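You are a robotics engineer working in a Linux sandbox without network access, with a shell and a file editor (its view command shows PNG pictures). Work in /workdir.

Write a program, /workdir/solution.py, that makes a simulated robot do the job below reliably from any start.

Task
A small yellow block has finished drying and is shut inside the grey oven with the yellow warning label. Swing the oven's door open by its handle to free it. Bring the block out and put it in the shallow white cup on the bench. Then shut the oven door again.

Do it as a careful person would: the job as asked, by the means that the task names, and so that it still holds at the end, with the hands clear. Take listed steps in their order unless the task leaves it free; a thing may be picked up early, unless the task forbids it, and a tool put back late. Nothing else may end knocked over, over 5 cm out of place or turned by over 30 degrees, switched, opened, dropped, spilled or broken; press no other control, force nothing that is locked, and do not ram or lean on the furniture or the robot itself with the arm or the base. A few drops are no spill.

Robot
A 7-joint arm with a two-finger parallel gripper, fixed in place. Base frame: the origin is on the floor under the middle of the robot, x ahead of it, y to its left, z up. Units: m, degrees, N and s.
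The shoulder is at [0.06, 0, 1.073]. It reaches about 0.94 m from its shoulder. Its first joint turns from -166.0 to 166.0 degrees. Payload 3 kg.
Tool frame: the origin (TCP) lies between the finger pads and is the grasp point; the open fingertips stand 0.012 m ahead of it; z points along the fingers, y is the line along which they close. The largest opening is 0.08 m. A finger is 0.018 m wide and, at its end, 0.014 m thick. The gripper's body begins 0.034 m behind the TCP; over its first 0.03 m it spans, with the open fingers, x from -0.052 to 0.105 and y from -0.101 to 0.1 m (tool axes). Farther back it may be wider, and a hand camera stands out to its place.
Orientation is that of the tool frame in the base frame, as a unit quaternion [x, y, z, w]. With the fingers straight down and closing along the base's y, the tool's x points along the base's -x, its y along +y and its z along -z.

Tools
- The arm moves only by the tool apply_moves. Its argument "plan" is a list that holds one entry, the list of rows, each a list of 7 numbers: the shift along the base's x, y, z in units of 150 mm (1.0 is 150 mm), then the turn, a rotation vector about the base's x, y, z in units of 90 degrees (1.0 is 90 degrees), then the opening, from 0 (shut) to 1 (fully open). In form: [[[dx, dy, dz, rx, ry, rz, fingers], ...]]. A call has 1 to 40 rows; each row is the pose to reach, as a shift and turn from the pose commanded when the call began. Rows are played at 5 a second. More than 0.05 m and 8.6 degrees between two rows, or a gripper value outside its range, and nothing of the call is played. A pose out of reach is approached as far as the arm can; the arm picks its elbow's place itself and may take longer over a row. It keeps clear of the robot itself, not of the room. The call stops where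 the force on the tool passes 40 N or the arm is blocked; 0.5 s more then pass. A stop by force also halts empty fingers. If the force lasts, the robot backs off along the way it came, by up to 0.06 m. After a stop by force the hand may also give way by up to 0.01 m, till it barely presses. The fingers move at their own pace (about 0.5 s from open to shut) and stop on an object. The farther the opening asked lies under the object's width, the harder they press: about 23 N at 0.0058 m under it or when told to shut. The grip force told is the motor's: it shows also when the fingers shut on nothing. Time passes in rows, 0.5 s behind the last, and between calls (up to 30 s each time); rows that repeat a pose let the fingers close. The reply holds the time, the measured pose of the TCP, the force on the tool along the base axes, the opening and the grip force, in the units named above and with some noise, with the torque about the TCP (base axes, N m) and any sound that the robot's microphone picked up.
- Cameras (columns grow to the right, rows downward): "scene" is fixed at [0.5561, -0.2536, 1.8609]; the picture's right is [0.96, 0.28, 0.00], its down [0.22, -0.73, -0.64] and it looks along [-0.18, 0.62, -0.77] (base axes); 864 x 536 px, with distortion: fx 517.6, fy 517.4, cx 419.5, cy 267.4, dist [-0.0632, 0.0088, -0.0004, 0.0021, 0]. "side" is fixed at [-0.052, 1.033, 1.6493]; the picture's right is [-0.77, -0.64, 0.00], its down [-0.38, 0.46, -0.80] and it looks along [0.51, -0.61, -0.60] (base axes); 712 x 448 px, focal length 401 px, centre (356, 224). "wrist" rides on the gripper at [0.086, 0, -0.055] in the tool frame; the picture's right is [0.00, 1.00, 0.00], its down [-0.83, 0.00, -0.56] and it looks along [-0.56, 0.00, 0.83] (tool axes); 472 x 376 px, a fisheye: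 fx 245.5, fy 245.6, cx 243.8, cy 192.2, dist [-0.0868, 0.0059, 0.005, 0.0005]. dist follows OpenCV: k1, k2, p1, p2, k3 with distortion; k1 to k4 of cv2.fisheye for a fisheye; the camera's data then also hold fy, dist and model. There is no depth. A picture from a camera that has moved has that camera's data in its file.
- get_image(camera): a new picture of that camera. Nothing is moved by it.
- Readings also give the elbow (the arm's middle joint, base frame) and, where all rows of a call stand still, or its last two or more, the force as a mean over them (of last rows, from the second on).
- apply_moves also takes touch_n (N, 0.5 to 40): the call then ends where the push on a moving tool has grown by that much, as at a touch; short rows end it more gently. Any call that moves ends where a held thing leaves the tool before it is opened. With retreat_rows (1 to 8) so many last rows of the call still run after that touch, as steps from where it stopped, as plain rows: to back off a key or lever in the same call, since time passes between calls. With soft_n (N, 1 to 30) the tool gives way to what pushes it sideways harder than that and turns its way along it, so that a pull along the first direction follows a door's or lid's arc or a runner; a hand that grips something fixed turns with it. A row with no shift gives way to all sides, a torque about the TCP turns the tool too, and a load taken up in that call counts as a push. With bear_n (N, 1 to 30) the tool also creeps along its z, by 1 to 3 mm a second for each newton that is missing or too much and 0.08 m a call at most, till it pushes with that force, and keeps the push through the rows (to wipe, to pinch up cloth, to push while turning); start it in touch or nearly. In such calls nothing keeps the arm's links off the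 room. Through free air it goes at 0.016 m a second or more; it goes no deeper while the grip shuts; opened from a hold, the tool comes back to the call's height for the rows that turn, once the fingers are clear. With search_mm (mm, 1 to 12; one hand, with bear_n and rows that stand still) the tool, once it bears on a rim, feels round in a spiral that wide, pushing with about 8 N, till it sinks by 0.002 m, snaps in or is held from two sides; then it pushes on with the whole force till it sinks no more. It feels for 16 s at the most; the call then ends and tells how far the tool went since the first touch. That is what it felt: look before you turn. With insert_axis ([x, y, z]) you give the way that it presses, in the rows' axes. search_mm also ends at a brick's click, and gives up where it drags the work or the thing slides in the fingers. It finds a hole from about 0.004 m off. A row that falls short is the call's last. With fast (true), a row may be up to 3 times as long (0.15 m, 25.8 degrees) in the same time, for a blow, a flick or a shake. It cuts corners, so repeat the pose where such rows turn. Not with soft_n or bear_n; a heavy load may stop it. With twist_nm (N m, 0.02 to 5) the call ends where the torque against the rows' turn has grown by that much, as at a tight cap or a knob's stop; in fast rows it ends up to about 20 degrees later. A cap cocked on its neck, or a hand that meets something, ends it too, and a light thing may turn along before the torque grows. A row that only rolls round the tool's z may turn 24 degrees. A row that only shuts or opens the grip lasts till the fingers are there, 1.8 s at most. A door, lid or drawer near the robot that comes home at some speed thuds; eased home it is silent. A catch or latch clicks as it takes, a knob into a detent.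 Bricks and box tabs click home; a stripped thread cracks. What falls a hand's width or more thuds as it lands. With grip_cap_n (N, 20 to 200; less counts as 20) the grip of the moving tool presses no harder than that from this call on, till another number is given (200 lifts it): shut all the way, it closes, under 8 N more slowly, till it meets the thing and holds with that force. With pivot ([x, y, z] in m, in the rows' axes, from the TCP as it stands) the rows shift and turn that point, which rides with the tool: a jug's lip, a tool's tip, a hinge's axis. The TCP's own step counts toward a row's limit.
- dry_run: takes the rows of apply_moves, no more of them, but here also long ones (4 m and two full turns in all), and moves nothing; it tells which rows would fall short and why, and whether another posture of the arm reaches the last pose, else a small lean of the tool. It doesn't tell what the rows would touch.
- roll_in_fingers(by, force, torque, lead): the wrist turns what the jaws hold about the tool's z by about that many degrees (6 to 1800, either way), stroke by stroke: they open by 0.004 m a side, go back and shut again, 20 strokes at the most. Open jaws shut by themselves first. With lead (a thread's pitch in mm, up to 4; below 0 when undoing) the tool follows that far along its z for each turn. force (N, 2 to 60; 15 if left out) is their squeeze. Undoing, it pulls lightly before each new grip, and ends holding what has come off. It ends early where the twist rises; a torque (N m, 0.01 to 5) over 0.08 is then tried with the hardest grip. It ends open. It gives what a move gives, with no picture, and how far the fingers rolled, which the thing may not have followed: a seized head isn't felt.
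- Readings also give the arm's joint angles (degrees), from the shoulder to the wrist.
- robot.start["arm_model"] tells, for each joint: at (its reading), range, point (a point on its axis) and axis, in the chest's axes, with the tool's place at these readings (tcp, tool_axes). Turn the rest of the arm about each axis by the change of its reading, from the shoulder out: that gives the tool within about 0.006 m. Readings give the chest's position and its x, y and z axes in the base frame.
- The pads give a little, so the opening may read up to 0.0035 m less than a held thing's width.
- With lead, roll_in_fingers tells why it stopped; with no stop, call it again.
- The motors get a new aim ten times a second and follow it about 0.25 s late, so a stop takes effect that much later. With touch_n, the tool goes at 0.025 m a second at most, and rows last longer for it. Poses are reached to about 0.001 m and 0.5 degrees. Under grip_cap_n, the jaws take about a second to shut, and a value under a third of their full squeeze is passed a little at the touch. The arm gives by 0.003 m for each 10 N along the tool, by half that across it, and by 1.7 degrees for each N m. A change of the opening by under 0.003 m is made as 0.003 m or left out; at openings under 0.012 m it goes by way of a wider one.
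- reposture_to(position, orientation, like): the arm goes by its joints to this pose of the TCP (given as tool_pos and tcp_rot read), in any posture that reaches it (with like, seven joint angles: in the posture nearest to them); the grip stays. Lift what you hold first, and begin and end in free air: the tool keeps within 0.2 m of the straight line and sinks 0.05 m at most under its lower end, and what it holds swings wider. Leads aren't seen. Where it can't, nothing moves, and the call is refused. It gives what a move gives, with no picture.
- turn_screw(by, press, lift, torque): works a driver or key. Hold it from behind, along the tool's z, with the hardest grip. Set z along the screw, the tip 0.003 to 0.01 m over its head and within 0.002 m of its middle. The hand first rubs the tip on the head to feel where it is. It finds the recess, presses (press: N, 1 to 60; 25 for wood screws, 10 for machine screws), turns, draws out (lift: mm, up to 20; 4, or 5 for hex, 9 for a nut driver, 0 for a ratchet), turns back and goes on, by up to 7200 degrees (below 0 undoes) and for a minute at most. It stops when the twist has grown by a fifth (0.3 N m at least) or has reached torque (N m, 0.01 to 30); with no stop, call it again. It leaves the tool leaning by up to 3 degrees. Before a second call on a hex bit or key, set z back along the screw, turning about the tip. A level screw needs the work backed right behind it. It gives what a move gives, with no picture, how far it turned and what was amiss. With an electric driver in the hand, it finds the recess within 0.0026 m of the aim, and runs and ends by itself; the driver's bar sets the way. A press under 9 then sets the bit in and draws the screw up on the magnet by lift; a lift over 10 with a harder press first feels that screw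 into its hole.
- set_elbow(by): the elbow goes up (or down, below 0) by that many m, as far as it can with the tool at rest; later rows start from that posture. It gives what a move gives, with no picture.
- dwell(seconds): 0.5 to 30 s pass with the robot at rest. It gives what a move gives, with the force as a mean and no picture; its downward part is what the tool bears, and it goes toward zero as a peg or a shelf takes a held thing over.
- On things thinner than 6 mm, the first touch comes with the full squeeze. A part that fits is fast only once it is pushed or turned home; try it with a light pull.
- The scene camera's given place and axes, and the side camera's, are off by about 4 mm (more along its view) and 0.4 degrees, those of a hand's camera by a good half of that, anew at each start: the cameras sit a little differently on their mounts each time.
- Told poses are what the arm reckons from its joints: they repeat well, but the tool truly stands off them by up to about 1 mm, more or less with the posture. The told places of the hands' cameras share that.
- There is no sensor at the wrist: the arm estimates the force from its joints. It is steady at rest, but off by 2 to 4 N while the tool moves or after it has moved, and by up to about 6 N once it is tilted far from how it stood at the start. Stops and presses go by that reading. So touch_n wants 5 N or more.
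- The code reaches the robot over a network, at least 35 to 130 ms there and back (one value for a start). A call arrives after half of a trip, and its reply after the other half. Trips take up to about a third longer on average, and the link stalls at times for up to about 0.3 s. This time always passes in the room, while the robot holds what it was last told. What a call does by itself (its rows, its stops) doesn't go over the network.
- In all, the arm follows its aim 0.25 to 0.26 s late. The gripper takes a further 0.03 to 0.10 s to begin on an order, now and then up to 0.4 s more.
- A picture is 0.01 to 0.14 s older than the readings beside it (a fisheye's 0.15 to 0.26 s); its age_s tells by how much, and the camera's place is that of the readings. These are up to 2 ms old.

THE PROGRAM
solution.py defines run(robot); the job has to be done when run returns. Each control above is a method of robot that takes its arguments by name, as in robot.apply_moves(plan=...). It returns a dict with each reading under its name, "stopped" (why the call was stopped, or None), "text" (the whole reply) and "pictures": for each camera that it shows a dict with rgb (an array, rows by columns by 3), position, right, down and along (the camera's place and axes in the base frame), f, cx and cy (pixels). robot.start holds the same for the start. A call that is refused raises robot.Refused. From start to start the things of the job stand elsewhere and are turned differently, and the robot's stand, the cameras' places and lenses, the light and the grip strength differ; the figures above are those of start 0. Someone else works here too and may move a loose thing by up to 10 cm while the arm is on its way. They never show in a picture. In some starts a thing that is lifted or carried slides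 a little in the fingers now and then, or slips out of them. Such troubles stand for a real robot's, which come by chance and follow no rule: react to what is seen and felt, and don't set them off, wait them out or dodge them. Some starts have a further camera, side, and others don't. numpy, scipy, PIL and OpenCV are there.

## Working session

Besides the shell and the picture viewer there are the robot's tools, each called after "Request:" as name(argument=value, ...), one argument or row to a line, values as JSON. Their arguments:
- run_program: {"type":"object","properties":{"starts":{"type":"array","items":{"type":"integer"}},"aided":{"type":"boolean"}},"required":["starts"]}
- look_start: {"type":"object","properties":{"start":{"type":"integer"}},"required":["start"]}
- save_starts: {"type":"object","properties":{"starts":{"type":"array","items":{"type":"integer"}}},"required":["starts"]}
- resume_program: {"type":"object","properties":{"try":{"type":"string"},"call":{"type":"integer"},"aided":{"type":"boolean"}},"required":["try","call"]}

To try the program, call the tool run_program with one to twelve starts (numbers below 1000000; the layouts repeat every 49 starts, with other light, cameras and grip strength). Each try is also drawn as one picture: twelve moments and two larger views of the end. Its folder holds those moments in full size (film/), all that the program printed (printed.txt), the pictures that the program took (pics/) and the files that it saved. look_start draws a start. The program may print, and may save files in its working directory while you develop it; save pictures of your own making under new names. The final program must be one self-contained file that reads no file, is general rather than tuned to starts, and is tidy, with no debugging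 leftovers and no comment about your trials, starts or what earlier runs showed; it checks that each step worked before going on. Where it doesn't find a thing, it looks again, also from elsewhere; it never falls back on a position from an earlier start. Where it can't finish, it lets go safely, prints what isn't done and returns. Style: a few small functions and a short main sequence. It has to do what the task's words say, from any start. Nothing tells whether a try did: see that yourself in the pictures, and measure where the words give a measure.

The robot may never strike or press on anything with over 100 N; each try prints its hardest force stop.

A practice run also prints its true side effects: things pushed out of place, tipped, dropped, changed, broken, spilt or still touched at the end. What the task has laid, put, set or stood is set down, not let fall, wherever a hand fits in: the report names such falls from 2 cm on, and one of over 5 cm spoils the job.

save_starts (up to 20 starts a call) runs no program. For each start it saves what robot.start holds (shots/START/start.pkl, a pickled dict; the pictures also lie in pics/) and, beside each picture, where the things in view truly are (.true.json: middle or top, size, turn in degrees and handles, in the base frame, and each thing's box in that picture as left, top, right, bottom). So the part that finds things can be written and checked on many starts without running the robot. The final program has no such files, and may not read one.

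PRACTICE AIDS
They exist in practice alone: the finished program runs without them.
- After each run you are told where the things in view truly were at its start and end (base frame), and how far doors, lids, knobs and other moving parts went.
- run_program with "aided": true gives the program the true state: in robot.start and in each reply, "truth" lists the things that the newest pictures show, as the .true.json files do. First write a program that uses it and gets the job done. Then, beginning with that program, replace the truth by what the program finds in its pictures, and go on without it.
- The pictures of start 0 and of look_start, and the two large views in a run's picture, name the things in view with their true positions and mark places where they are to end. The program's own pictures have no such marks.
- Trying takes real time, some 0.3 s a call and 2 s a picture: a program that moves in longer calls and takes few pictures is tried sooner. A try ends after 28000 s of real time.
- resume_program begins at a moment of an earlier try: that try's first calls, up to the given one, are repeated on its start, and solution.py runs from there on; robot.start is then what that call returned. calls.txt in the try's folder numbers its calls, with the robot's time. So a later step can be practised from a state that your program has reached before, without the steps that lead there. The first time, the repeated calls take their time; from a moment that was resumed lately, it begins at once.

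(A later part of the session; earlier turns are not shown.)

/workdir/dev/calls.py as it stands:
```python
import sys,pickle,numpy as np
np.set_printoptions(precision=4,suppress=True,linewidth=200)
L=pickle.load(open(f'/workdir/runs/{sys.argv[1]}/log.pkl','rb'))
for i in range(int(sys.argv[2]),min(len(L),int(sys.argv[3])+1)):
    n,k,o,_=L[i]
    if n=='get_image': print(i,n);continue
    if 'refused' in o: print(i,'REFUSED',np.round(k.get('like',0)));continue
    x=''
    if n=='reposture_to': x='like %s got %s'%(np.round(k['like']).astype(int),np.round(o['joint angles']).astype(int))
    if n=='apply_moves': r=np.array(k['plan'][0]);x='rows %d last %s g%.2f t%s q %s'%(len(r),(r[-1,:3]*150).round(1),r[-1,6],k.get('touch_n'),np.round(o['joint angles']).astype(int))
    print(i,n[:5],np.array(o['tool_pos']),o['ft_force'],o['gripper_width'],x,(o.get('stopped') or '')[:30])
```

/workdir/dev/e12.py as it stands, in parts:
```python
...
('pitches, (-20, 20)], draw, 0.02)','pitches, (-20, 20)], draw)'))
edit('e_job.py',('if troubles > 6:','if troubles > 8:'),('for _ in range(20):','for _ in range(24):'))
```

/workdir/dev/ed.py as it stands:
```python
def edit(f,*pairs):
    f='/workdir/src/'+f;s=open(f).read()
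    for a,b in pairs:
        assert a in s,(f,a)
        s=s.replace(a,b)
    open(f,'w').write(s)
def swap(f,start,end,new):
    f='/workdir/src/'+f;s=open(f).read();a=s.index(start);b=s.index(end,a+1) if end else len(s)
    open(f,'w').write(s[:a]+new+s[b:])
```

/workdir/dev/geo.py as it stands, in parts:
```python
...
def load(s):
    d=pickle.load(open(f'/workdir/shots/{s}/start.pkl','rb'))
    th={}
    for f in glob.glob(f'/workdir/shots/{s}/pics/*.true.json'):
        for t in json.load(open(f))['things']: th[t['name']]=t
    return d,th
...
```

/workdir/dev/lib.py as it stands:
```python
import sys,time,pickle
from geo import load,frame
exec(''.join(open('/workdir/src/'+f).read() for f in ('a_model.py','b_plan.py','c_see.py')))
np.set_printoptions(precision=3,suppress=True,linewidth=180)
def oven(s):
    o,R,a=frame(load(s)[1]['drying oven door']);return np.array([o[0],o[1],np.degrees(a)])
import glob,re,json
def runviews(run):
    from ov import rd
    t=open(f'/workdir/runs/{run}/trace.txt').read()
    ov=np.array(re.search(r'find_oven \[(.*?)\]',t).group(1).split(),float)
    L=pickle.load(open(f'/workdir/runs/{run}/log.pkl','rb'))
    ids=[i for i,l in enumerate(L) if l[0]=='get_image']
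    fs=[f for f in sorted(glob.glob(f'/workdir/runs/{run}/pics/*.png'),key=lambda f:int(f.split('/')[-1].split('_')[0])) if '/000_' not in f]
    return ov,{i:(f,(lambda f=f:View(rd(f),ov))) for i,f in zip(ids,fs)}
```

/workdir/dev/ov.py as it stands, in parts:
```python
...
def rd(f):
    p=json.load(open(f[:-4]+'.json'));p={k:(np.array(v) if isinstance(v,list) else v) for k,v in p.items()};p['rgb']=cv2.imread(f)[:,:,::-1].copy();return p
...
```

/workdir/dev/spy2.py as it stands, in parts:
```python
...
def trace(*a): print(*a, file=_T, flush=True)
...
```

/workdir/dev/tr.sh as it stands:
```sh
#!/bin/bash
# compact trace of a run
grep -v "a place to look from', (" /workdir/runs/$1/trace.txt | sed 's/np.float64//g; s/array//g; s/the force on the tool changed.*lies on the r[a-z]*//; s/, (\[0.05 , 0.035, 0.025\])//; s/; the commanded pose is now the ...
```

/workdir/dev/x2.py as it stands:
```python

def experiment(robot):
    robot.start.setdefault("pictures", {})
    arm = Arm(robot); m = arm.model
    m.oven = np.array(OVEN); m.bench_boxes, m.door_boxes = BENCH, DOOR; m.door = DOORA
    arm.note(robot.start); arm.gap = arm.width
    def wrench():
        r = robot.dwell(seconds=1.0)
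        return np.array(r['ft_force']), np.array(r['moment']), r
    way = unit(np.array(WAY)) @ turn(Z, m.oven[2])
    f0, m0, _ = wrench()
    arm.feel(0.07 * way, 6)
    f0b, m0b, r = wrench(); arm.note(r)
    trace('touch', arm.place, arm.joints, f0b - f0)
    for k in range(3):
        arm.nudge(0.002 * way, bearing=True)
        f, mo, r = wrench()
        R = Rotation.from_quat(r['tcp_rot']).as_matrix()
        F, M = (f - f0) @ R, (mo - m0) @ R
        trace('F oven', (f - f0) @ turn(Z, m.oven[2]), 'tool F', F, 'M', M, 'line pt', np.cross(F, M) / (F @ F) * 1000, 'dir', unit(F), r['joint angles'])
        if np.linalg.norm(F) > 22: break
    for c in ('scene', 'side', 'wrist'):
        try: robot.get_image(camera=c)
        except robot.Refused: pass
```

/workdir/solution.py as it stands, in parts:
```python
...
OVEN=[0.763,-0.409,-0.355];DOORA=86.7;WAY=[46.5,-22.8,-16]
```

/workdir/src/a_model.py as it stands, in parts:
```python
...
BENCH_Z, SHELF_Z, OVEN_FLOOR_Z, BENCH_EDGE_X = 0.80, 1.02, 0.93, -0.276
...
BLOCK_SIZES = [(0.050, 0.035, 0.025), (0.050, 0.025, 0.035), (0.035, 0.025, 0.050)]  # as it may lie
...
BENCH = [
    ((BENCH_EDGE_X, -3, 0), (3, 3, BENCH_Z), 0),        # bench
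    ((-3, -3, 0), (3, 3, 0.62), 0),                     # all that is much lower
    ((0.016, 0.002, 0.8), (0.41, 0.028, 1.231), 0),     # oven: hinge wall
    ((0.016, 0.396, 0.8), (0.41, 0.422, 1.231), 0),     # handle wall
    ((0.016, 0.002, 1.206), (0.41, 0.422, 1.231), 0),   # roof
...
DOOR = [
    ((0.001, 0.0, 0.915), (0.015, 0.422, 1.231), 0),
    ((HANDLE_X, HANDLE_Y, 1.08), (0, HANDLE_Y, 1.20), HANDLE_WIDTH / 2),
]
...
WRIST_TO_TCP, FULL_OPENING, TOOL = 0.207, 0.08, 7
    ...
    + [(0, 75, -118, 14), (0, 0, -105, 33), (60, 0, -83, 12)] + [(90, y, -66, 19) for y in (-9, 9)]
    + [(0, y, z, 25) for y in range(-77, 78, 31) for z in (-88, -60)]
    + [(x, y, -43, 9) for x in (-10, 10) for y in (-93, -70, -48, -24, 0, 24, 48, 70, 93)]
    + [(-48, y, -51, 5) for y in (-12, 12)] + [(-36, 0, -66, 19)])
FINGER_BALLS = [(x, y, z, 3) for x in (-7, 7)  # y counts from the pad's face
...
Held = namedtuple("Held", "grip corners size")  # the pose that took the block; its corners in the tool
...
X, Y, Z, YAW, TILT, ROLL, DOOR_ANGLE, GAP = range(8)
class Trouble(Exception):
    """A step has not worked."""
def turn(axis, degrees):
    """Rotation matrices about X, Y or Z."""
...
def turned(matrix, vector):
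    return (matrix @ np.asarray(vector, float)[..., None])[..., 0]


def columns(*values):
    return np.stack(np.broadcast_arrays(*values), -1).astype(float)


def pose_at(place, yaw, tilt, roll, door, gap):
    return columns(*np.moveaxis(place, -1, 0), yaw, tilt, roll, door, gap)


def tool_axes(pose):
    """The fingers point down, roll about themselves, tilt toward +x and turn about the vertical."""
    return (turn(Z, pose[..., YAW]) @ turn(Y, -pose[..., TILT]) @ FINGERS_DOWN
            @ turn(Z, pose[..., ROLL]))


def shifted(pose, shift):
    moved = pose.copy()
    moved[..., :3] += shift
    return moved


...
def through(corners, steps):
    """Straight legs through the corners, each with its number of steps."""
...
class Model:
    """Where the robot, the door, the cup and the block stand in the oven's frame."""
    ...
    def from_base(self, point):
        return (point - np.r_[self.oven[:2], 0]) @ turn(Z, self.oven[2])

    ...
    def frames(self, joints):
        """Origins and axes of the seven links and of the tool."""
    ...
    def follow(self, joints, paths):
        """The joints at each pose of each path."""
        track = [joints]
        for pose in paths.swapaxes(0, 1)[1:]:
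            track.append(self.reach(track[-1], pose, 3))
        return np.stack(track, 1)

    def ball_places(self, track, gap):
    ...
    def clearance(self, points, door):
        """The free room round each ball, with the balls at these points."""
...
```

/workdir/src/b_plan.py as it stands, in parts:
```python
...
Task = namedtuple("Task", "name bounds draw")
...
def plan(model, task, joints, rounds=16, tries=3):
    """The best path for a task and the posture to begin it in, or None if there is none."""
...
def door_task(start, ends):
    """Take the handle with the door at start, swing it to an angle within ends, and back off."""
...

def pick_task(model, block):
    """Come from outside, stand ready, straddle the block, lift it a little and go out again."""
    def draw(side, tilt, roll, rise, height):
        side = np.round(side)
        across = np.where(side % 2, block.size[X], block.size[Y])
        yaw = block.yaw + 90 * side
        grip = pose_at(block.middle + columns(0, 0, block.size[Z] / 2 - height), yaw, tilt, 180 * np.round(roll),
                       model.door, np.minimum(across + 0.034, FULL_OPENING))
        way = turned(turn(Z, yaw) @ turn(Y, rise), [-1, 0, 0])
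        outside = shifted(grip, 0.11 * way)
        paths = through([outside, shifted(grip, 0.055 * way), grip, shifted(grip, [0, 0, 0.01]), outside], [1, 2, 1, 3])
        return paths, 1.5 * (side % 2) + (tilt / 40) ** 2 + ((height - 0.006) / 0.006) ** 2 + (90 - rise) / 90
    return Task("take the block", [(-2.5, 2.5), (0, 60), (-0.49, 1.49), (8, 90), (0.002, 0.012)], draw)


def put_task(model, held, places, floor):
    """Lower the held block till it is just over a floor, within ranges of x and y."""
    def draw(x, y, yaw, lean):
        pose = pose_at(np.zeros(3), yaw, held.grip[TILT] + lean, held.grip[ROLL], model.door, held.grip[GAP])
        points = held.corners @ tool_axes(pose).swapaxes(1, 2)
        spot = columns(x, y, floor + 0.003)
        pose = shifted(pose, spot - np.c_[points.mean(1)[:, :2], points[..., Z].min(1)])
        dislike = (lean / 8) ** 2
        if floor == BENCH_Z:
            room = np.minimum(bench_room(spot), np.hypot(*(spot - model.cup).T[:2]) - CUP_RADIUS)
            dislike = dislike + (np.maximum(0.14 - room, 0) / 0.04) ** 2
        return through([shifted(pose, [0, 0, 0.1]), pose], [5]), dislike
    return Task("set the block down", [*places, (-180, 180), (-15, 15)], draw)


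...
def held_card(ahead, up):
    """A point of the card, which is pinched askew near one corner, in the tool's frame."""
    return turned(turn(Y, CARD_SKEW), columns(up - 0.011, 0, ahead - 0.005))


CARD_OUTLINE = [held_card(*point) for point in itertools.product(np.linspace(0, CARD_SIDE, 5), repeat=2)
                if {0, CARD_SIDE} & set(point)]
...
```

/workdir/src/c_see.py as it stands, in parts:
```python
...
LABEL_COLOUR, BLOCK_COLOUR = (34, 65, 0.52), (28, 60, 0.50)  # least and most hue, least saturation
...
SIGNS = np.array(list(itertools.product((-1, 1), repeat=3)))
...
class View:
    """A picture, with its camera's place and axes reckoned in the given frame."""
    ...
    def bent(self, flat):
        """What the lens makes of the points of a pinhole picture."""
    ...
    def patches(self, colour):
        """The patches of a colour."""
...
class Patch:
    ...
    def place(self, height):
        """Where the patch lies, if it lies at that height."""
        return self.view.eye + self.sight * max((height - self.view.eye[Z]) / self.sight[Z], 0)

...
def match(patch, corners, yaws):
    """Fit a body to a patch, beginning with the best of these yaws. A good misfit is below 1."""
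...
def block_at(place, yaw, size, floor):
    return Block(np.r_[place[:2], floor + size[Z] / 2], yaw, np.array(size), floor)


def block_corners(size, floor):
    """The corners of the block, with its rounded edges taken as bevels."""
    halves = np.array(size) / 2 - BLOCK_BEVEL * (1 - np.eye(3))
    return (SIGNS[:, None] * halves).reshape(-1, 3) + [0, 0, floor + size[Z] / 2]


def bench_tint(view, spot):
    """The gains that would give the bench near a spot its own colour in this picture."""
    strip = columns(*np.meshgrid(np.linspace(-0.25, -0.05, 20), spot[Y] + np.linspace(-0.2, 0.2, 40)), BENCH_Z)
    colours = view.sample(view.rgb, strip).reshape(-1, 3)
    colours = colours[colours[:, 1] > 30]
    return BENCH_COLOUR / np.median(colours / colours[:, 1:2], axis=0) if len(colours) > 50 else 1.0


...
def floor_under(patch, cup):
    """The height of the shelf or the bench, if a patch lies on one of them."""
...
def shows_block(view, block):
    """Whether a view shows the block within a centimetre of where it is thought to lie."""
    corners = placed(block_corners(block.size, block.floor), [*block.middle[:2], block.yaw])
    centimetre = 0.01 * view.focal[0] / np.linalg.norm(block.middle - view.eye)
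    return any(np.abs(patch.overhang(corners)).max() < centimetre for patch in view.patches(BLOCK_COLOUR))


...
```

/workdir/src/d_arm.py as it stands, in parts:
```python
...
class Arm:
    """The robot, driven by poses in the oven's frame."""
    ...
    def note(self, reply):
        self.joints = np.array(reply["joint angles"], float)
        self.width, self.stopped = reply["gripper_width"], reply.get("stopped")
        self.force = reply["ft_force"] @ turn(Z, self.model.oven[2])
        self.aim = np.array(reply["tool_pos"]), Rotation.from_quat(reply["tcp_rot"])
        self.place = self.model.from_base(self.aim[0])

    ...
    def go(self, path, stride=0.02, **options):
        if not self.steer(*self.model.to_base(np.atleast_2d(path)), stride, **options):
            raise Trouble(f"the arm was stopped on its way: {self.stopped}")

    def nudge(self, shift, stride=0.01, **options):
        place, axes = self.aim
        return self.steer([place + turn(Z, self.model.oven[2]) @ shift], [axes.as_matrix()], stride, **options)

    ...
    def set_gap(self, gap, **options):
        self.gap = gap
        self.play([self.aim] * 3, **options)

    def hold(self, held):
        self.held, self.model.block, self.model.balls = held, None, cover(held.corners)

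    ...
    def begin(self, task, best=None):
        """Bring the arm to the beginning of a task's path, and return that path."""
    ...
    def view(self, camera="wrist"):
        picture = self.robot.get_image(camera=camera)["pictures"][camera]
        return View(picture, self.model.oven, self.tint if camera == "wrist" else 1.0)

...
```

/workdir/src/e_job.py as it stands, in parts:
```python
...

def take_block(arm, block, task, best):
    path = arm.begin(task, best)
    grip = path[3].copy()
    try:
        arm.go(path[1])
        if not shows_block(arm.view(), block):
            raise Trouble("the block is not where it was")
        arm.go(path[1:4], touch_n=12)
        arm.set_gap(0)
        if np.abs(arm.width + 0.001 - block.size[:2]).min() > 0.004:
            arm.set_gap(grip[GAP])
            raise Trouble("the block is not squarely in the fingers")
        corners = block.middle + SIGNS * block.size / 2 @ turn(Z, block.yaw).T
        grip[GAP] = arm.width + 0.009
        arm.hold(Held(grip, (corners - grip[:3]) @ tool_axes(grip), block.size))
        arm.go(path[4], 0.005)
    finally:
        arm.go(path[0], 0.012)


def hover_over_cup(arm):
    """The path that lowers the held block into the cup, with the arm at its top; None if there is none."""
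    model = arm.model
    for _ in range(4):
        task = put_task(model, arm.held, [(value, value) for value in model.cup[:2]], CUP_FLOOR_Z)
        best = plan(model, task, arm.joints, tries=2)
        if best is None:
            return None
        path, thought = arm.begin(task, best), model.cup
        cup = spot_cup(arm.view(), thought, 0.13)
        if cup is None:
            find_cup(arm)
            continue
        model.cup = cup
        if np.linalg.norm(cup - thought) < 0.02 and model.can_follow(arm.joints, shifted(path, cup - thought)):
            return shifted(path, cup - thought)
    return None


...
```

```bash
cd /workdir/dev; cat > c20.py <<'E'
from lib import *
from ov import rd
run=sys.argv[1];ov=np.array(eval(sys.argv[2]));door=float(sys.argv[3])
L=pickle.load(open(f'/workdir/runs/{run}/log.pkl','rb'))
o=[l[2] for l in L if 'joint angles' in l[2]][-1]
m=Model(np.array([.06,0,1.073]));m.oven=ov;m.bench_boxes,m.door_boxes=BENCH,DOOR
q=np.array(o['joint angles']);P=m.ball_places(q[None],o['gripper_width']);c=m.clearance(P,door)[0];P=P[:,0].T
for k in np.argsort(c)[:6]: print('    clr %.1f'%(c[k]*1000),m.balls.link[k],m.balls.place[k]*1000,m.balls.radius[k],P[k])
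pl,ax=m.frames(q);print(pl[TOOL],m.from_base(np.array(o['tool_pos'])));print(ax[TOOL]); print(turn(Z,-ov[2])@Rotation.from_quat(o['tcp_rot']).as_matrix())
out=[]
for cam in ('scene','side'):
    f=sorted(glob.glob(f'/workdir/runs/{run}/pics/*_{cam}.png'))[-1];v=View(rd(f),ov)
    def px(p): l=(p-v.eye)@v.axes.T; return v.bent(l[:2]/l[2])*v.focal+v.centre,l[2]
    u,_=px(pl[TOOL]-0.06*ax[TOOL][:,2]);S=3
    im=cv2.resize(cv2.getRectSubPix(np.clip(v.rgb*1.3,0,255).astype(np.uint8)[...,::-1].copy(),(230,230),tuple(u)),None,fx=S,fy=S,interpolation=cv2.INTER_CUBIC)
    out.append(im)
cv2.imwrite('t.png',np.hstack(out))
E
python3 c20.py 026_start89 "[0.763,-0.409,-0.355]" 86.7
```

```text
    clr 15.8 7 [ 10.  93. -43.] 0.009 [0.036 0.371 1.083]
    clr 20.7 7 [   0.   75. -118.] 0.014 [-0.011  0.375  1.144]
    clr 21.5 7 [ 7.  3. 10.] 0.003 [0.047 0.31  1.044]
    clr 21.7 7 [ 7. 12. 10.] 0.003 [0.051 0.318 1.045]
    clr 23.0 7 [-10.  93. -43.] 0.009 [0.049 0.364 1.096]
    clr 25.2 7 [ 7. -3. 10.] 0.003 [0.006 0.234 1.042]
[0.025 0.273 1.056] [0.024 0.272 1.055]
[[-0.642  0.472  0.604]
 [ 0.361  0.881 -0.304]
 [-0.676  0.023 -0.737]]
[[-0.643  0.473  0.602]
 [ 0.363  0.881 -0.304]
 [-0.674  0.023 -0.738]]
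```

View /workdir/dev/t.png

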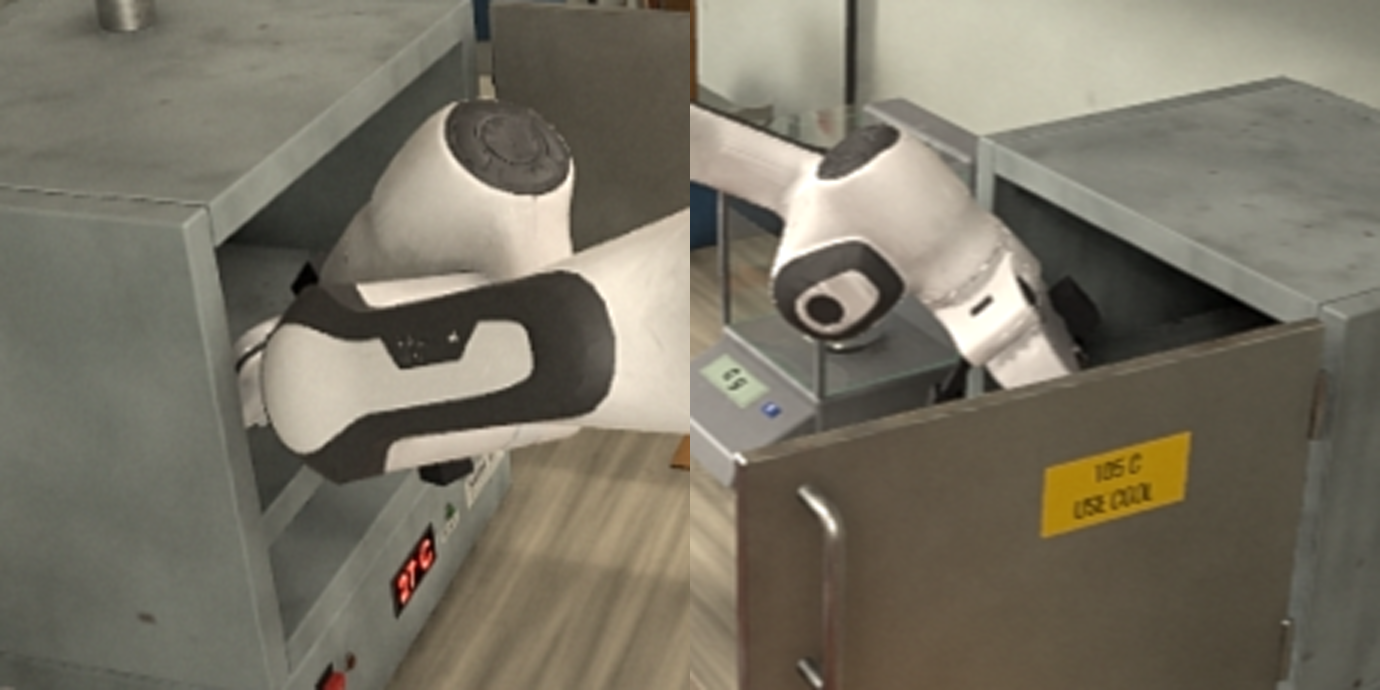

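```bash
cd /workdir; sed -i 's/for y in range(-77, 78, 31) for z/for y in (-77, -46, -15, 15, 46, 77) for z/' src/a_model.py; sed -i 's/for k in range(3):/for k in range(6):/' dev/x2.py; (cat src/*.py dev/spy2.py dev/x2.py; echo "OVEN=[0.557,0.515,89.912];DOORA=82.8;WAY=[-15.2,25.8,-45.6]") > solution.py
```

```text
(no output)
```

Request:
resume_program(
  try="025_start83",
  call=75,
)

```text
start 83: the program ran to its end; ended at 170 s after 18 calls; force stops 0; side effects: none; picture: runs/027_start83/film.png
truly, at the start (base frame, m): drying oven door middle [0.348, 0.519, 1.073], turned to 0.0 degrees (shut 0.0, open 110.0); glue cup top [0.016, 0.591, 0.804], turned 129.0 degrees
truly, at the end (base frame, m): drying oven door middle [0.526, 0.302, 1.073], turned to 82.6 degrees (shut 0.0, open 110.0); glue block middle [0.368, 0.568, 1.032], turned -58.0 degrees; drying oven power switch middle [0.2, 0.523, 0.864], turned to -12.0 degrees (shut -12.0, open 12.0)
truly, parts that move: drying oven door turns from 0 (shut) to 110 (open) degrees: 0 at the start, 0 to 82.6 on the way, 82.6 at the end; small made-up carton front flap turns from 0 (shut) to 150 (open) degrees: 100 at the start, 100 to 100 on the way, 100 at the end; drying oven power switch turns from -12 (shut) to 12 (open) degrees: -12 at the start, -12 to -12 on the way, -12 at the end; sample balance side door slides from 0 (shut) to 108 (open) mm: 0 at the start, 0 to 0 on the way, 0 at the end; sample balance tare button slides from 0 (shut) to 2 (open) mm: -0 at the start, -0 to -0 on the way, -0 at the end; drying oven wall switch turns from -12 (shut) to 12 (open) degrees: 12 at the start, 12 to 12 on the way, 12 at the end
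```

```bash
cd /workdir; cat runs/027_start83/trace.txt | cut -c1-260; ls runs/027_start83/pics | tail -6; cd dev; sed -i "s/for cam in ('scene','side'):/for cam in [c for c in ('scene','side') if glob.glob(f'\/workdir\/runs\/{run}\/pics\/*_{c}.png')]:/" c20.py; python3 c20.py 027_start83 "[0.557,0.515,89.912]" 82.8
```

```text
  STOP 2 apply_moves 6 stopped in row 3: the force on the tool changed by as much as was asked; the commanded pose now lies on the ro [3.0, 0.3, 1.9] 0.069
touch [0.    0.159 1.131] [ 13.8   4.8  34.3 112.2  47.   58.9 -96.6] [ 1.2 -2.1  2.1]
F oven [0.099 0.8   2.7  ] tool F [-2.224  0.639 -1.608] M [ 0.232  0.269 -0.014] line pt [ 53.347 -50.779 -93.942] dir [-0.789  0.227 -0.571] [13.9, 5.0, 34.4, 112.3, 46.8, 58.8, -96.7]
F oven [ 1.001 -0.898  1.4  ] tool F [-1.255 -1.286 -0.736] M [ 0.03   0.053 -0.125] line pt [ 53.091 -47.532  -7.487] dir [-0.646 -0.662 -0.379] [14.0, 5.1, 34.4, 112.3, 46.8, 58.6, -96.7]
F oven [-0.297 -2.1    3.2  ] tool F [-1.249 -1.65  -3.234] M [ 0.054  0.032 -0.135] line pt [ 22.164 -23.249   3.3  ] dir [-0.325 -0.43  -0.842] [14.1, 5.3, 34.5, 112.4, 46.9, 58.2, -96.7]
F oven [-0.496 -2.501  3.7  ] tool F [-1.32  -1.884 -3.86 ] M [ 0.077  0.122 -0.101] line pt [ 32.668 -21.311  -0.775] dir [-0.294 -0.419 -0.859] [14.2, 5.4, 34.6, 112.4, 46.9, 58.0, -96.8]
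F oven [ 2.204 -2.497  1.7  ] tool F [-1.6   -3.276 -0.829] M [-0.212  0.054 -0.295] line pt [ 72.261 -21.129 -55.944] dir [-0.428 -0.876 -0.222] [14.3, 5.6, 34.6, 112.5, 46.7, 57.8, -96.8]
F oven [ 0.204 -2.3    3.3  ] tool F [-1.541 -2.076 -3.088] M [-0.009  0.189 -0.268] line pt [ 70.198 -23.749 -19.063] dir [-0.383 -0.515 -0.767] [14.4, 5.8, 34.7, 112.5, 46.7, 57.6, -96.8]
cpu 1 calls 19
115_scene.json
115_scene.png
116_side.json
116_side.png
117_wrist.json
117_wrist.png
    clr 5.9 7 [  0. -77. -88.] 0.025 [-0.006  0.066  1.185]
    clr 7.8 7 [  15.  -68. -130.] 0.024 [-0.045  0.053  1.205]
    clr 10.6 7 [-48. -12. -51.] 0.005 [0.012 0.153 1.191]
    clr 10.6 7 [-36.   0. -66.] 0.019 [-0.011  0.153  1.194]
    clr 17.0 7 [  0. -77. -60.] 0.025 [0.01  0.076 1.164]
    clr 17.5 7 [-48.  12. -51.] 0.005 [-0.001  0.173  1.191]
[0.006 0.163 1.121] [0.006 0.163 1.121]
[[-0.619 -0.518  0.59 ]
 [-0.374  0.855  0.358]
 [-0.69   0.001 -0.724]]
[[-0.62  -0.516  0.591]
 [-0.374  0.856  0.356]
 [-0.69  -0.001 -0.724]]
```

View /workdir/dev/t.png

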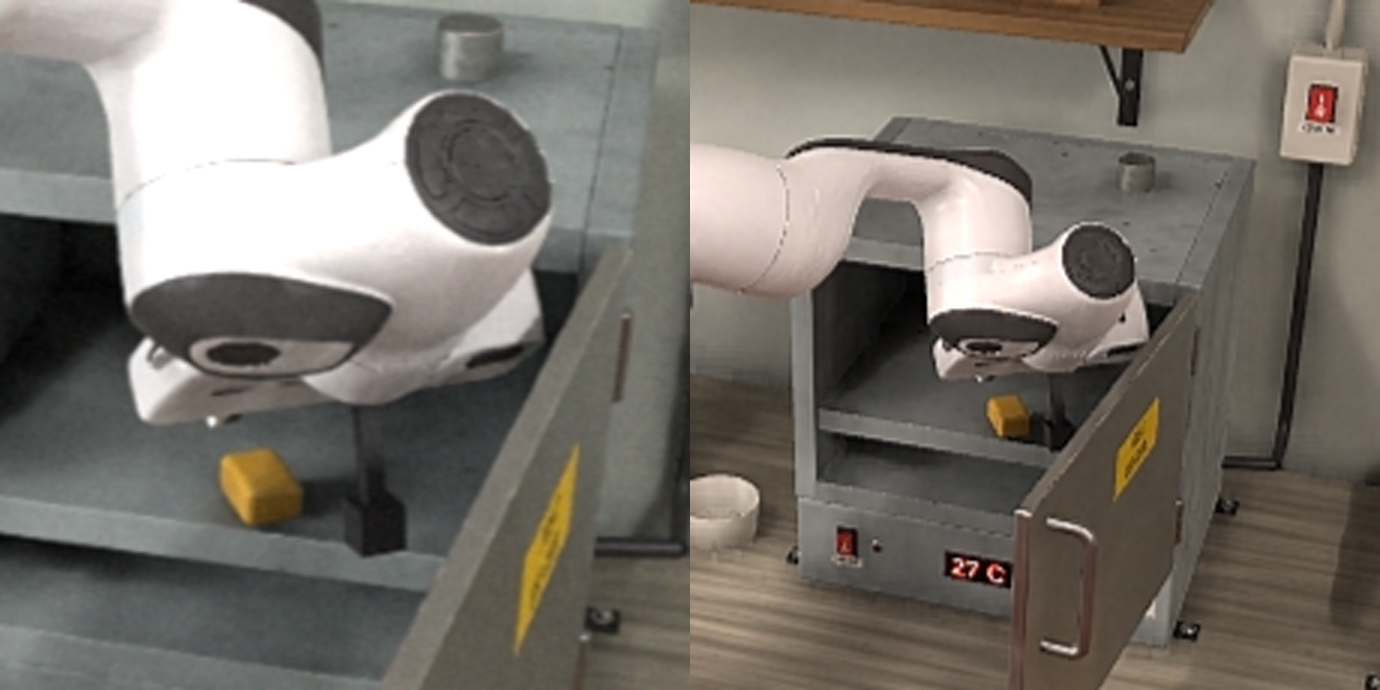

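```bash
cd /workdir/dev; cat > e13.py <<'E'
from ed import *
edit('a_model.py',
('''    + [(-48, y, -51, 5)''','''    + [(x, y, z, 9) for x in (-11, 11) for y in (-94, 93) for z in (-58, -72, -86, -100)]
    + [(-48, y, -51, 5)'''))
swap('b_plan.py','def pick_task','def put_task','''def pick_task(model, block):
    """Come from outside, stand ready, straddle the block, lift it a little and go out again."""
    def draw(side, askew, tilt, roll, rise, swerve, height):
        side = np.round(side)
        yaw = block.yaw + 90 * side + askew
        grip = pose_at(block.middle + columns(0, 0, block.size[Z] / 2 - height), yaw, tilt, 180 * np.round(roll),
                       model.door, np.minimum(block_width(block, yaw) + 0.034, FULL_OPENING))
        outside = shifted(grip, turned(turn(Z, yaw) @ turn(Y, rise), [-0.055, 0, 0]))
        away = shifted(outside, turned(turn(Z, yaw + swerve) @ turn(Y, rise), [-0.055, 0, 0]))
        paths = through([away, outside, grip, shifted(grip, [0, 0, 0.01]), outside, away], [2, 2, 1, 2, 2])
        return paths, (1.5 * (side % 2) + (askew / 10) ** 2 + (tilt / 40) ** 2 + (90 - rise) / 90
                       + (swerve / 60) ** 2 + ((height - 0.006) / 0.006) ** 2)
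    bounds = [(-2.5, 2.5), (-20, 20), (0, 60), (-0.49, 1.49), (8, 90), (-50, 50), (0.002, 0.012)]
    return Task("take the block", bounds, draw)


def block_width(block, yaw):
    """The block's width between fingers that are turned to about that yaw."""
    return np.where(np.round((yaw - block.yaw) / 90) % 2, block.size[X], block.size[Y])


''')
swap('e_job.py','def take_block','def hover_over_cup','''def take_block(arm, block, task, best):
    path = arm.begin(task, best)
    grip, way_out = path[4].copy(), path[:1]
    try:
        arm.go(path[1:3], touch_n=12)
        if not shows_block(arm.view(), block):
            raise Trouble("the block is not where it was")
        way_out = path[7:]
        arm.go(path[3:5], touch_n=12)
        arm.set_gap(0)
        if not -0.005 < arm.width - block_width(block, grip[YAW]) < 0.008:
            arm.set_gap(grip[GAP])
            raise Trouble("the block is not squarely in the fingers")
        corners = block.middle + SIGNS * block.size / 2 @ turn(Z, block.yaw).T
        grip[GAP] = arm.width + 0.009
        arm.hold(Held(grip, (corners - grip[:3]) @ tool_axes(grip), block.size))
        arm.go(path[5], 0.005)
    finally:
        arm.go(way_out, 0.012)


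''')
E
python3 e13.py; cat > c21.py <<'E'
from lib import *
B=pickle.load(open('blocks.pkl','rb'))
part=int(sys.argv[1]);seen={}
for s in range(49): seen.setdefault(tuple(oven(s).round(2)),s)
for s in list(seen.values())[part::2]:
    d=load(s)[0];m=Model(np.array([.06,0,1.073]));m.oven=oven(s);m.bench_boxes,m.door_boxes=BENCH,DOOR;q=np.array(d['joint angles'])
    dp=plan(m,door_task(0,(80,105)),q);m.door=dp.numbers[0];out=[]
    for y,yaw in ((.17,30),(.17,60),(.25,45),(.25,120),(.25,150),(.17,135)):
        b=block_at(np.array([0.065,y]),yaw,BLOCK_SIZES[0],SHELF_Z);m.block=b
        p=plan(m,pick_task(m,b),q,tries=2)
        if p:
            tr=m.follow(p.joints[None],p.path[None]);c=m.clearance(m.ball_places(tr,p.path[None,:,GAP]),m.door)[0]
            out.append('%4.1f/%2.0f/%3.0f/%d'%(p.cost,c[:,m.balls.side==0].min()*1000,p.numbers[1],round(p.numbers[3])))
        else: out.append('None')
    print(s,m.from_base(m.shoulder)[:2],'door %.0f'%m.door,*out,flush=True)
E
export OMP_NUM_THREADS=1; (python3 c21.py 0 > a0.txt & python3 c21.py 1 > a1.txt; wait); cat a0.txt a1.txt
```

```text
0 [-0.769  0.218] door 102  3.9/13/-10/0  4.0/14/  1/0  3.5/12/ -4/0  4.2/14/ -2/0  3.2/13/  7/0  3.1/12/  3/0
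2 [-0.702  0.01 ] door 105  3.8/12/ -9/0  3.9/14/  1/0  3.4/12/ -4/0  4.2/14/ -1/0  3.2/13/  7/0  3.1/12/  3/0
4 [-0.752  0.06 ] door 105  3.8/12/ -9/0  4.0/14/  2/0  3.4/13/ -4/0  4.1/14/ -1/0  3.3/13/  7/0  3.2/12/  3/0
6 [-0.67  -0.083] door 105  3.9/12/ -9/0  4.1/14/  1/0  3.5/12/ -4/0  4.2/14/ -2/0  3.4/13/  7/0  3.3/13/  3/0
8 [-0.552  0.26 ] door 105  3.9/12/ -9/0  4.0/14/  2/0  3.4/13/ -3/0  4.1/13/ -2/0  3.5/13/  7/0  3.3/13/  3/0
10 [-0.602  0.31 ] door 105  3.9/12/ -9/0  4.0/14/  1/0  3.4/13/ -4/0  4.2/14/ -2/0  3.3/13/  7/0  3.3/13/  3/0
16 [-0.769 -0.033] door 105  3.8/13/ -9/0  3.9/15/  1/0  3.5/13/ -4/0  4.2/14/ -2/0  3.4/14/  7/0  3.2/12/  3/0
20 [-0.712  0.4  ] door 87  4.3/13/-10/0  4.0/14/  1/0  3.7/13/ -6/0  4.3/14/ -2/0  3.3/13/  7/0  3.2/12/  3/0
28 [-0.82   0.018] door 105  3.9/13/ -9/0  4.4/17/  3/0  3.9/12/ -5/0  4.5/18/ -1/0  4.7/10/  9/0  4.4/10/  8/0
30 [-0.612  0.4  ] door 91  4.1/12/ -9/0  4.0/14/  1/0  3.6/13/ -5/0  4.2/14/ -1/0  3.3/13/  7/0  3.2/12/  3/0
35 [-0.662  0.55 ] door 80  4.8/12/-10/0  4.0/14/  1/0  3.9/11/ -7/0  4.2/14/ -1/0  3.3/12/  6/0  3.2/12/  3/0
39 [-0.652  0.36 ] door 95  3.8/13/ -9/0  4.0/14/  1/0  3.3/12/ -5/0  4.0/14/ -1/0  3.3/13/  7/0  3.3/12/  3/0
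42 [-0.519  0.368] door 104  3.9/12/ -9/0  4.0/14/  1/0  3.5/12/ -4/0  4.2/14/ -1/0  3.3/13/  7/0  3.2/13/  3/0
1 [-0.802  0.06 ] door 105  3.8/12/ -9/0  4.0/14/  1/0  3.4/12/ -4/0  4.1/14/ -1/0  3.4/13/  7/0  3.2/12/  3/0
3 [-0.702  0.06 ] door 105  3.8/12/ -9/0  3.9/14/  1/0  3.7/12/ -4/0  4.2/14/ -2/0  3.2/13/  7/0  3.1/12/  3/0
5 [-0.802  0.01 ] door 105  3.7/12/ -9/0  4.2/15/  1/0  3.4/12/ -4/0  4.1/14/ -1/0  4.1/12/  8/0  3.7/12/  6/0
7 [-0.72   0.368] door 89  4.0/13/ -9/0  4.0/14/  1/0  3.4/13/ -6/0  4.1/14/ -2/0  3.2/13/  7/0  3.2/13/  3/0
9 [-0.569  0.418] door 93  4.1/13/-10/0  4.0/14/  1/0  3.6/12/ -5/0  4.2/14/ -2/0  3.3/13/  7/0  3.3/13/  3/0
13 [-0.752  0.11 ] door 105  3.7/12/ -9/0  4.1/14/  1/0  3.3/12/ -4/0  4.0/14/ -1/0  3.3/13/  7/0  3.3/12/  3/0
17 [-0.702  0.11 ] door 105  3.8/12/ -9/0  4.0/14/  1/0  3.4/12/ -4/0  4.2/14/ -1/0  3.3/13/  7/0  3.2/12/  3/0
25 [-0.802  0.11 ] door 105  3.8/12/ -9/0  4.0/14/  1/0  3.4/13/ -4/0  4.1/14/ -2/0  3.3/13/  7/0  3.2/12/  3/0
29 [-0.769  0.153] door 105  3.7/13/ -9/0  4.1/14/  1/0  3.3/12/ -4/0  4.1/14/ -2/0  3.3/13/  7/0  3.3/12/  3/0
34 [-0.512  0.5  ] door 85  5.2/11/ -9/0  4.0/14/  1/0  3.8/13/ -7/0  4.5/14/ -1/1  3.3/12/  6/0  3.2/13/  3/0
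36 [-0.652 -0.04 ] door 105  3.7/12/ -9/0  3.9/14/  1/0  3.4/12/ -4/0  4.1/14/ -2/0  3.2/14/  7/0  3.1/12/  3/0
40 [-0.702  0.41 ] door 84  4.2/13/ -9/0  4.1/14/  1/0  3.5/12/ -7/0  4.0/14/ -1/0  3.3/13/  7/0  3.3/12/  3/0
46 [-0.719  0.018] door 105  3.7/13/ -9/0  4.0/14/  2/0  3.4/13/ -4/0  4.1/14/ -2/0  3.2/13/  7/0  3.2/12/  3/0
```

```bash
cd /workdir; python3 dev/calls.py 025_start99 70 87 | cut -c1-150; dev/tr.sh 025_start99 170 | grep "spot_card\|take the card" | head -5;  dev/tr.sh 025_start103 170 | grep "spot_card\|take the card" | head -4; cat > dev/x3.py <<'E'

def experiment(robot):
    robot.start.setdefault("pictures", {})
    arm = Arm(robot); m = arm.model
    m.oven = np.array(OVEN); m.bench_boxes, m.door_boxes = BENCH, DOOR; m.door = 105.
    arm.note(robot.start); arm.gap = 0
    def show(tag):
        for cam in ("scene", "wrist"):
            r = robot.get_image(camera=cam)["truth"]
            r = r["things"] if isinstance(r, dict) else r
            for x in r:
                if x["name"] == "board sample" and x["centre"][2] > 0.83:
                    R = arm.aim[1].as_matrix()
                    trace(tag, cam, 'centre in tool', (np.array(x["centre"]) - arm.aim[0]) @ R * 1000, 'model', held_card(.065, .065) * 1000, {k: v for k, v in x.items() if k not in ('name', 'box')}, 'model low z', min((arm.aim[0] + R @ p)[2] for p in CARD_OUTLINE))
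                if x["name"] == "glue block": trace(tag, 'block', m.from_base(np.array(x["centre"])))
    show('out')
    for k in range(STEPS):
        arm.nudge(np.array(WAY) / STEPS); show(k)
E

```

```text
70 repos [ 0.4916 -0.4532  0.8662] [-0.3, -1.1, -0.9] 0.0302 like [-104   53   43  115   88   59  -81] got [-102   52   42  115   90   60  -81] 
71 repos [ 0.4908 -0.4218  0.8018] [-1.4, 0.0, -0.7] 0.0302 like [-102   57   42  122  115   55  -97] got [-102   57   42  122  115   56  -97] 
72 apply [ 0.55   -0.433   0.8025] [-0.4, -0.8, -1.7] 0.0302 rows 4 last [ 58.7 -11.7   0.2] g0.38 t12 q [-95  61  43 113 119  51 -97] 
73 apply [ 0.5499 -0.433   0.8024] [-0.5, -0.8, -1.7] 0.0032 rows 3 last [0. 0. 0.] g0.00 tNone q [-95  61  43 113 119  51 -97] 
74 apply [ 0.5496 -0.4329  0.862 ] [-0.1, -0.3, -2.0] 0.0032 rows 6 last [-0.4 -0.5 59.6] g0.00 tNone q [-99  53  48 118 122  49 -94] 
75 repos [ 0.5965 -0.5011  1.1136] [0.8, -1.0, -2.0] 0.0032 like [-92  29  47 103  95  46 -82] got [-93  30  48 103  94  46 -82] 
76 repos [ 0.6265 -0.4099  1.4247] [-0.5, -1.0, -1.2] 0.0032 like [-86   5  46  88  68  43 -69] got [-84   5  44  88  69  43 -69] 
77 repos [ 0.7035 -0.2242  1.3937] [-0.7, -0.7, -1.1] 0.0032 like [-69   0  46  92  38  42 -68] got [-71   0  48  92  38  42 -68] 
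78 repos [ 0.7212 -0.0453  1.3813] [-0.8, 0.4, -0.5] 0.0032 like [-53  -5  46  95   8  42 -68] got [-54  -5  48  95   9  42 -68] 
79 repos [0.6929 0.1252 1.3898] [-1.2, -1.4, -0.8] 0.0032 like [-36  -9  47  99 -22  41 -67] got [-38 -10  48  99 -22  41 -67] 
80 repos [0.7121 0.1146 1.2769] [-0.5, -0.8, -2.2] 0.0032 like [-25  -1  41 104 -49  47 -70] got [-26  -1  42 104 -48  47 -70] 
81 repos [0.7224 0.1276 1.1696] [-1.5, -1.5, -0.7] 0.0032 like [-14   8  35 109 -76  53 -72] got [-14   8  35 109 -76  53 -72] 
82 repos [0.7225 0.1719 1.0737] [-1.4, -1.6, -2.3] 0.0032 like [  -3   16   29  114 -103   58  -75] got [  -2   16   28  114 -103   58  -75] 
83 apply [0.9481 0.059  1.0727] [-0.7, -1.3, -1.5] 0.0032 rows 24 last [ 225.2 -113.7   -0.1] g0.00 t15 q [  -4   52   21   61 -103   43  -98] 
84 apply [0.8185 0.1715 1.0606] [-1.1, -1.5, -1.7] 0.0032 rows 26 last [-129.3  112.9  -13.3] g0.00 tNone q [   2   32   23   94 -105   57  -82] 
85 apply [0.8183 0.1713 1.0731] [-1.5, -0.3, -2.2] 0.0032 rows 2 last [ 0.  0. 13.] g0.00 tNone q [   1   31   24   94 -104   56  -83] 
86 apply [0.7229 0.1726 1.0731] [-0.8, -1.4, -2.3] 0.0032 rows 5 last [-95.8   0.7   0.5] g0.00 tNone q [   1   16   24  114 -102   57  -75] 
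87 repos [0.7208 0.1871 1.1398] [-0.1, -1.0, -1.6] 0.0032 like [-11  13  38 106 -77  56 -60] got [ -8  13  35 106 -76  56 -60] 
51 spot_card [-0.172 -0.32   0.055] 0.1s
64 spot_card [-0.251 -0.322  0.487] 0.1s
64 plan ('take the card', ((0.5), [1.0], [-102, 57, 42, 122, 115, 55, -97])) 1.0s
105 spot_card [ -0.233  -0.342 -14.182] 0.1s
121 spot_card [-0.174 -0.33   0.353] 0.1s
51 spot_card [-0.178 -0.32  -0.155] 0.1s
64 spot_card [-0.254 -0.319  0.007] 0.1s
64 plan ('take the card', ((0.5), [-0.99], [-111, 64, 51, 131, 87, 46, 90])) 1.1s
109 spot_card [-0.242 -0.316 -0.326] 0.1s
```

```bash
cd /workdir; python3 dev/calls.py 025_start103 86 93 | cut -c1-150; (cat src/*.py dev/spy2.py dev/x3.py; echo "OVEN=[0.861,-0.058,-0.083];WAY=[0.225,-0.1137,0];STEPS=4") > solution.py
```

```text
86 repos [0.6051 0.201  1.0193] [0.6, 1.5, 0.4] 0.0035 like [ -71  -26   89  138  -41    6 -132] got [ -71  -25   89  138  -43    6 -130] 
87 repos [0.6633 0.1982 1.0527] [-0.2, 1.2, -0.2] 0.0035 like [ -83  -36   97  135  -15  -10 -149] got [ -84  -36   97  134  -19  -10 -145] 
88 repos [0.7108 0.1522 1.0771] [-0.1, 1.9, 0.0] 0.0035 like [ -96  -46  106  131   11  -26 -166] got [ -95  -48  103  131    2  -26 -157] 
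89 apply [0.9903 0.1433 1.0779] [0.1, 0.8, 0.7] 0.0035 rows 27 last [279.6  -9.    0.3] g0.00 t15 q [-157  -74  136   37   -1   10 -159] 
90 apply [0.9176 0.1535 1.0659] [-0.3, 2.5, 1.1] 0.0035 rows 14 last [-72.4  10.1 -12.4] g0.00 tNone q [-135  -61  125   79   -3   -8 -154] 
91 apply [0.9176 0.1533 1.077 ] [-0.3, 0.7, 0.3] 0.0035 rows 2 last [ 0.   0.  11.5] g0.00 tNone q [-135  -60  126   79   -4   -7 -154] 
92 apply [0.7099 0.153  1.0771] [1.0, 0.9, 1.2] 0.0035 rows 11 last [-207.4   -0.5    0.4] g0.00 tNone q [ -95  -49  102  131    2  -26 -156] 
93 repos [0.7155 0.1709 1.2131] [-0.2, 2.0, 0.6] 0.0035 like [ -88  -38   96  126   13  -24 -125] got [ -88  -39   95  126   10  -24 -121] 
```

Request:
resume_program(
  try="025_start99",
  call=82,
  aided=true,
)

```text
start 99: the program ran to its end; ended at 178 s after 14 calls; force stops 0; side effects: sample tipped; sample was pushed out of place; sample is still touched; picture: runs/028_start99/film.png
truly, at the start (base frame, m): drying oven door middle [0.869, 0.152, 1.073], turned to 0.0 degrees (shut 0.0, open 110.0); glue cup top [0.802, 0.45, 0.804], turned 108.0 degrees
truly, at the end (base frame, m): drying oven door middle [0.655, -0.107, 1.073], turned to 104.6 degrees (shut 0.0, open 110.0); glue block middle [1.074, -0.005, 1.032], turned -87.0 degrees; glue cup top [0.802, 0.45, 0.804], turned 108.0 degrees; board sample middle [1.016, 0.038, 1.108], turned -150.0 degrees; drying oven power switch middle [0.873, 0.3, 0.864], turned to -12.0 degrees (shut -12.0, open 12.0); drying oven wall switch middle [1.242, -0.12, 1.291], turned to 12.0 degrees (shut -12.0, open 12.0); board sample middle [0.688, -0.18, 0.802], turned -90.0 degrees
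truly, parts that move: drying oven door turns from 0 (shut) to 110 (open) degrees: 0 at the start, 0 to 104.6 on the way, 104.6 at the end; small made-up carton front flap turns from 0 (shut) to 150 (open) degrees: 100 at the start, 100 to 100 on the way, 100 at the end; drying oven power switch turns from -12 (shut) to 12 (open) degrees: -12 at the start, -12 to -12 on the way, -12 at the end; sample balance side door slides from 0 (shut) to 108 (open) mm: 0 at the start, 0 to 0 on the way, 0 at the end; sample balance tare button slides from 0 (shut) to 2 (open) mm: -0 at the start, -0 to -0 on the way, -0 at the end; pressure gauge needle turns from 0 (shut) to 270 (open) degrees: -0 at the start, -0 to -0 on the way, -0 at the end; drying oven wall switch turns from -12 (shut) to 12 (open) degrees: 12 at the start, 12 to 12 on the way, 12 at the end; sample clamp lever turns from 0 (shut) to 80 (open) degrees: 0 at the start, 0 to 0 on the way, 0 at the end
```

```bash
cd /workdir; cat runs/028_start99/trace.txt | cut -c1-260; ls runs/028_start99/pics | tail -22 | grep png
```

```text
out block [0.19  0.059 1.032]
out scene centre in tool [58.75   0.572 54.888] model [65.295  0.    47.462] {'centre': [0.791, 0.153, 1.111], 'size': [0.13, 0.13, 0.004], 'yaw': -144.0, 'tilt': 71, 'foot_top_z': [1.039, 1.183]} model low z 1.0514131247214409
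out block [0.19  0.059 1.032]
out wrist centre in tool [58.897 -0.284 54.393] model [65.295  0.    47.462] {'centre': [0.791, 0.154, 1.111], 'size': [0.13, 0.13, 0.004], 'yaw': -144.0, 'tilt': 71, 'foot_top_z': [1.039, 1.183]} model low z 1.0514131247214409
0 block [0.19  0.059 1.032]
0 scene centre in tool [58.582  0.169 53.918] model [65.295  0.    47.462] {'centre': [0.847, 0.125, 1.111], 'size': [0.13, 0.13, 0.004], 'yaw': -144.0, 'tilt': 71, 'foot_top_z': [1.039, 1.183]} model low z 1.0514131247214409
0 block [0.19  0.059 1.032]
0 wrist centre in tool [58.582  0.169 53.918] model [65.295  0.    47.462] {'centre': [0.847, 0.125, 1.111], 'size': [0.13, 0.13, 0.004], 'yaw': -144.0, 'tilt': 71, 'foot_top_z': [1.039, 1.183]} model low z 1.0514131247214409
1 block [0.19  0.059 1.032]
1 scene centre in tool [56.493  0.449 57.052] model [65.295  0.    47.462] {'centre': [0.904, 0.095, 1.108], 'size': [0.13, 0.13, 0.004], 'yaw': -150.0, 'tilt': 71, 'foot_top_z': [1.034, 1.182]} model low z 1.0511131247214407
1 block [0.19  0.059 1.032]
1 wrist centre in tool [56.493  0.449 57.052] model [65.295  0.    47.462] {'centre': [0.904, 0.095, 1.108], 'size': [0.13, 0.13, 0.004], 'yaw': -150.0, 'tilt': 71, 'foot_top_z': [1.034, 1.182]} model low z 1.0511131247214407
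2 block [0.19  0.059 1.032]
2 scene centre in tool [56.602 -0.329 56.918] model [65.295  0.    47.462] {'centre': [0.961, 0.067, 1.108], 'size': [0.13, 0.13, 0.004], 'yaw': -150.0, 'tilt': 71, 'foot_top_z': [1.034, 1.182]} model low z 1.0512044724953875
2 block [0.19  0.059 1.032]
2 wrist centre in tool [56.602 -0.329 56.918] model [65.295  0.    47.462] {'centre': [0.961, 0.067, 1.108], 'size': [0.13, 0.13, 0.004], 'yaw': -150.0, 'tilt': 71, 'foot_top_z': [1.034, 1.182]} model low z 1.0512044724953875
3 block [0.213 0.053 1.032]
3 scene centre in tool [56.234  0.249 56.715] model [65.295  0.    47.462] {'centre': [1.016, 0.038, 1.108], 'size': [0.13, 0.13, 0.004], 'yaw': -150.0, 'tilt': 71, 'foot_top_z': [1.034, 1.182]} model low z 1.051313124721441
3 block [0.213 0.053 1.032]
3 wrist centre in tool [56.234  0.249 56.715] model [65.295  0.    47.462] {'centre': [1.016, 0.038, 1.108], 'size': [0.13, 0.13, 0.004], 'yaw': -150.0, 'tilt': 71, 'foot_top_z': [1.034, 1.182]} model low z 1.051313124721441
cpu 1 calls 15
107_scene.png
108_wrist.png
110_scene.png
111_wrist.png
113_scene.png
114_wrist.png
116_scene.png
117_wrist.png
119_scene.png
120_wrist.png
```

```bash
cd /workdir/dev; cat > c22.py <<'E'
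from lib import *
run=sys.argv[1];ov,V=runviews(run);out=[]
g=bench_tint(V[int(sys.argv[2])][1](),np.array([-0.1,.5,0]));print(g)
for i in map(int,sys.argv[3:]):
    v=V[i][1]();v.rgb*=np.float32(g)
    fine = cv2.resize(cv2.GaussianBlur(v.rgb, (0, 0), 0.7), None, fx=3, fy=3)
    h,s,val=cv2.split(cv2.cvtColor(fine,cv2.COLOR_RGB2HSV))
    m=(h>BLOCK_COLOUR[0])&(h<BLOCK_COLOUR[1])&(s>BLOCK_COLOUR[2])&(val>8)
    im=fine*1.5; e=cv2.morphologyEx(m.astype(np.uint8),cv2.MORPH_GRADIENT,np.ones((2,2)))>0;im[e]=(0,255,255)
    ys,xs=np.nonzero(m[300:800,400:1050]&(val[300:800,400:1050]>40));cy,cx=(int(np.median(ys))+300,int(np.median(xs))+400) if len(ys) else (560,720)
    out.append(im[cy-170:cy+170,cx-170:cx+170])
    for p in v.patches(BLOCK_COLOUR):
        fl=floor_under(p,np.array([5,5,.845]))
        if fl: print(i,fl,'r %.0f'%p.radius,[(np.round(f,3).tolist(),round(float(mm),2)) for f,mm in (match(p,block_corners(z,fl),range(0,180,10)) for z in BLOCK_SIZES[:1])])
cv2.imwrite('t.png',np.hstack(out).clip(0,255).astype(np.uint8)[...,::-1])
E
grep spot_cup ../runs/025_start61/trace.txt | head -1; python3 c22.py 025_start61 $(grep spot_cup ../runs/025_start61/trace.txt | head -1 | cut -d' ' -f1) 40 44 52 81
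```

```text
12 spot_cup [-0.18   0.572  0.845] 0.1s
[1.001 1.    1.001]
40 1.02 r 17 [([0.251, 0.273, 151.008], 1.55)]
44 1.02 r 16 [([0.254, 0.275, 157.351], 1.2)]
52 1.02 r 22 [([0.256, 0.275, 166.115], 1.25)]
81 1.02 r 22 [([0.256, 0.275, 164.44], 0.94)]
```

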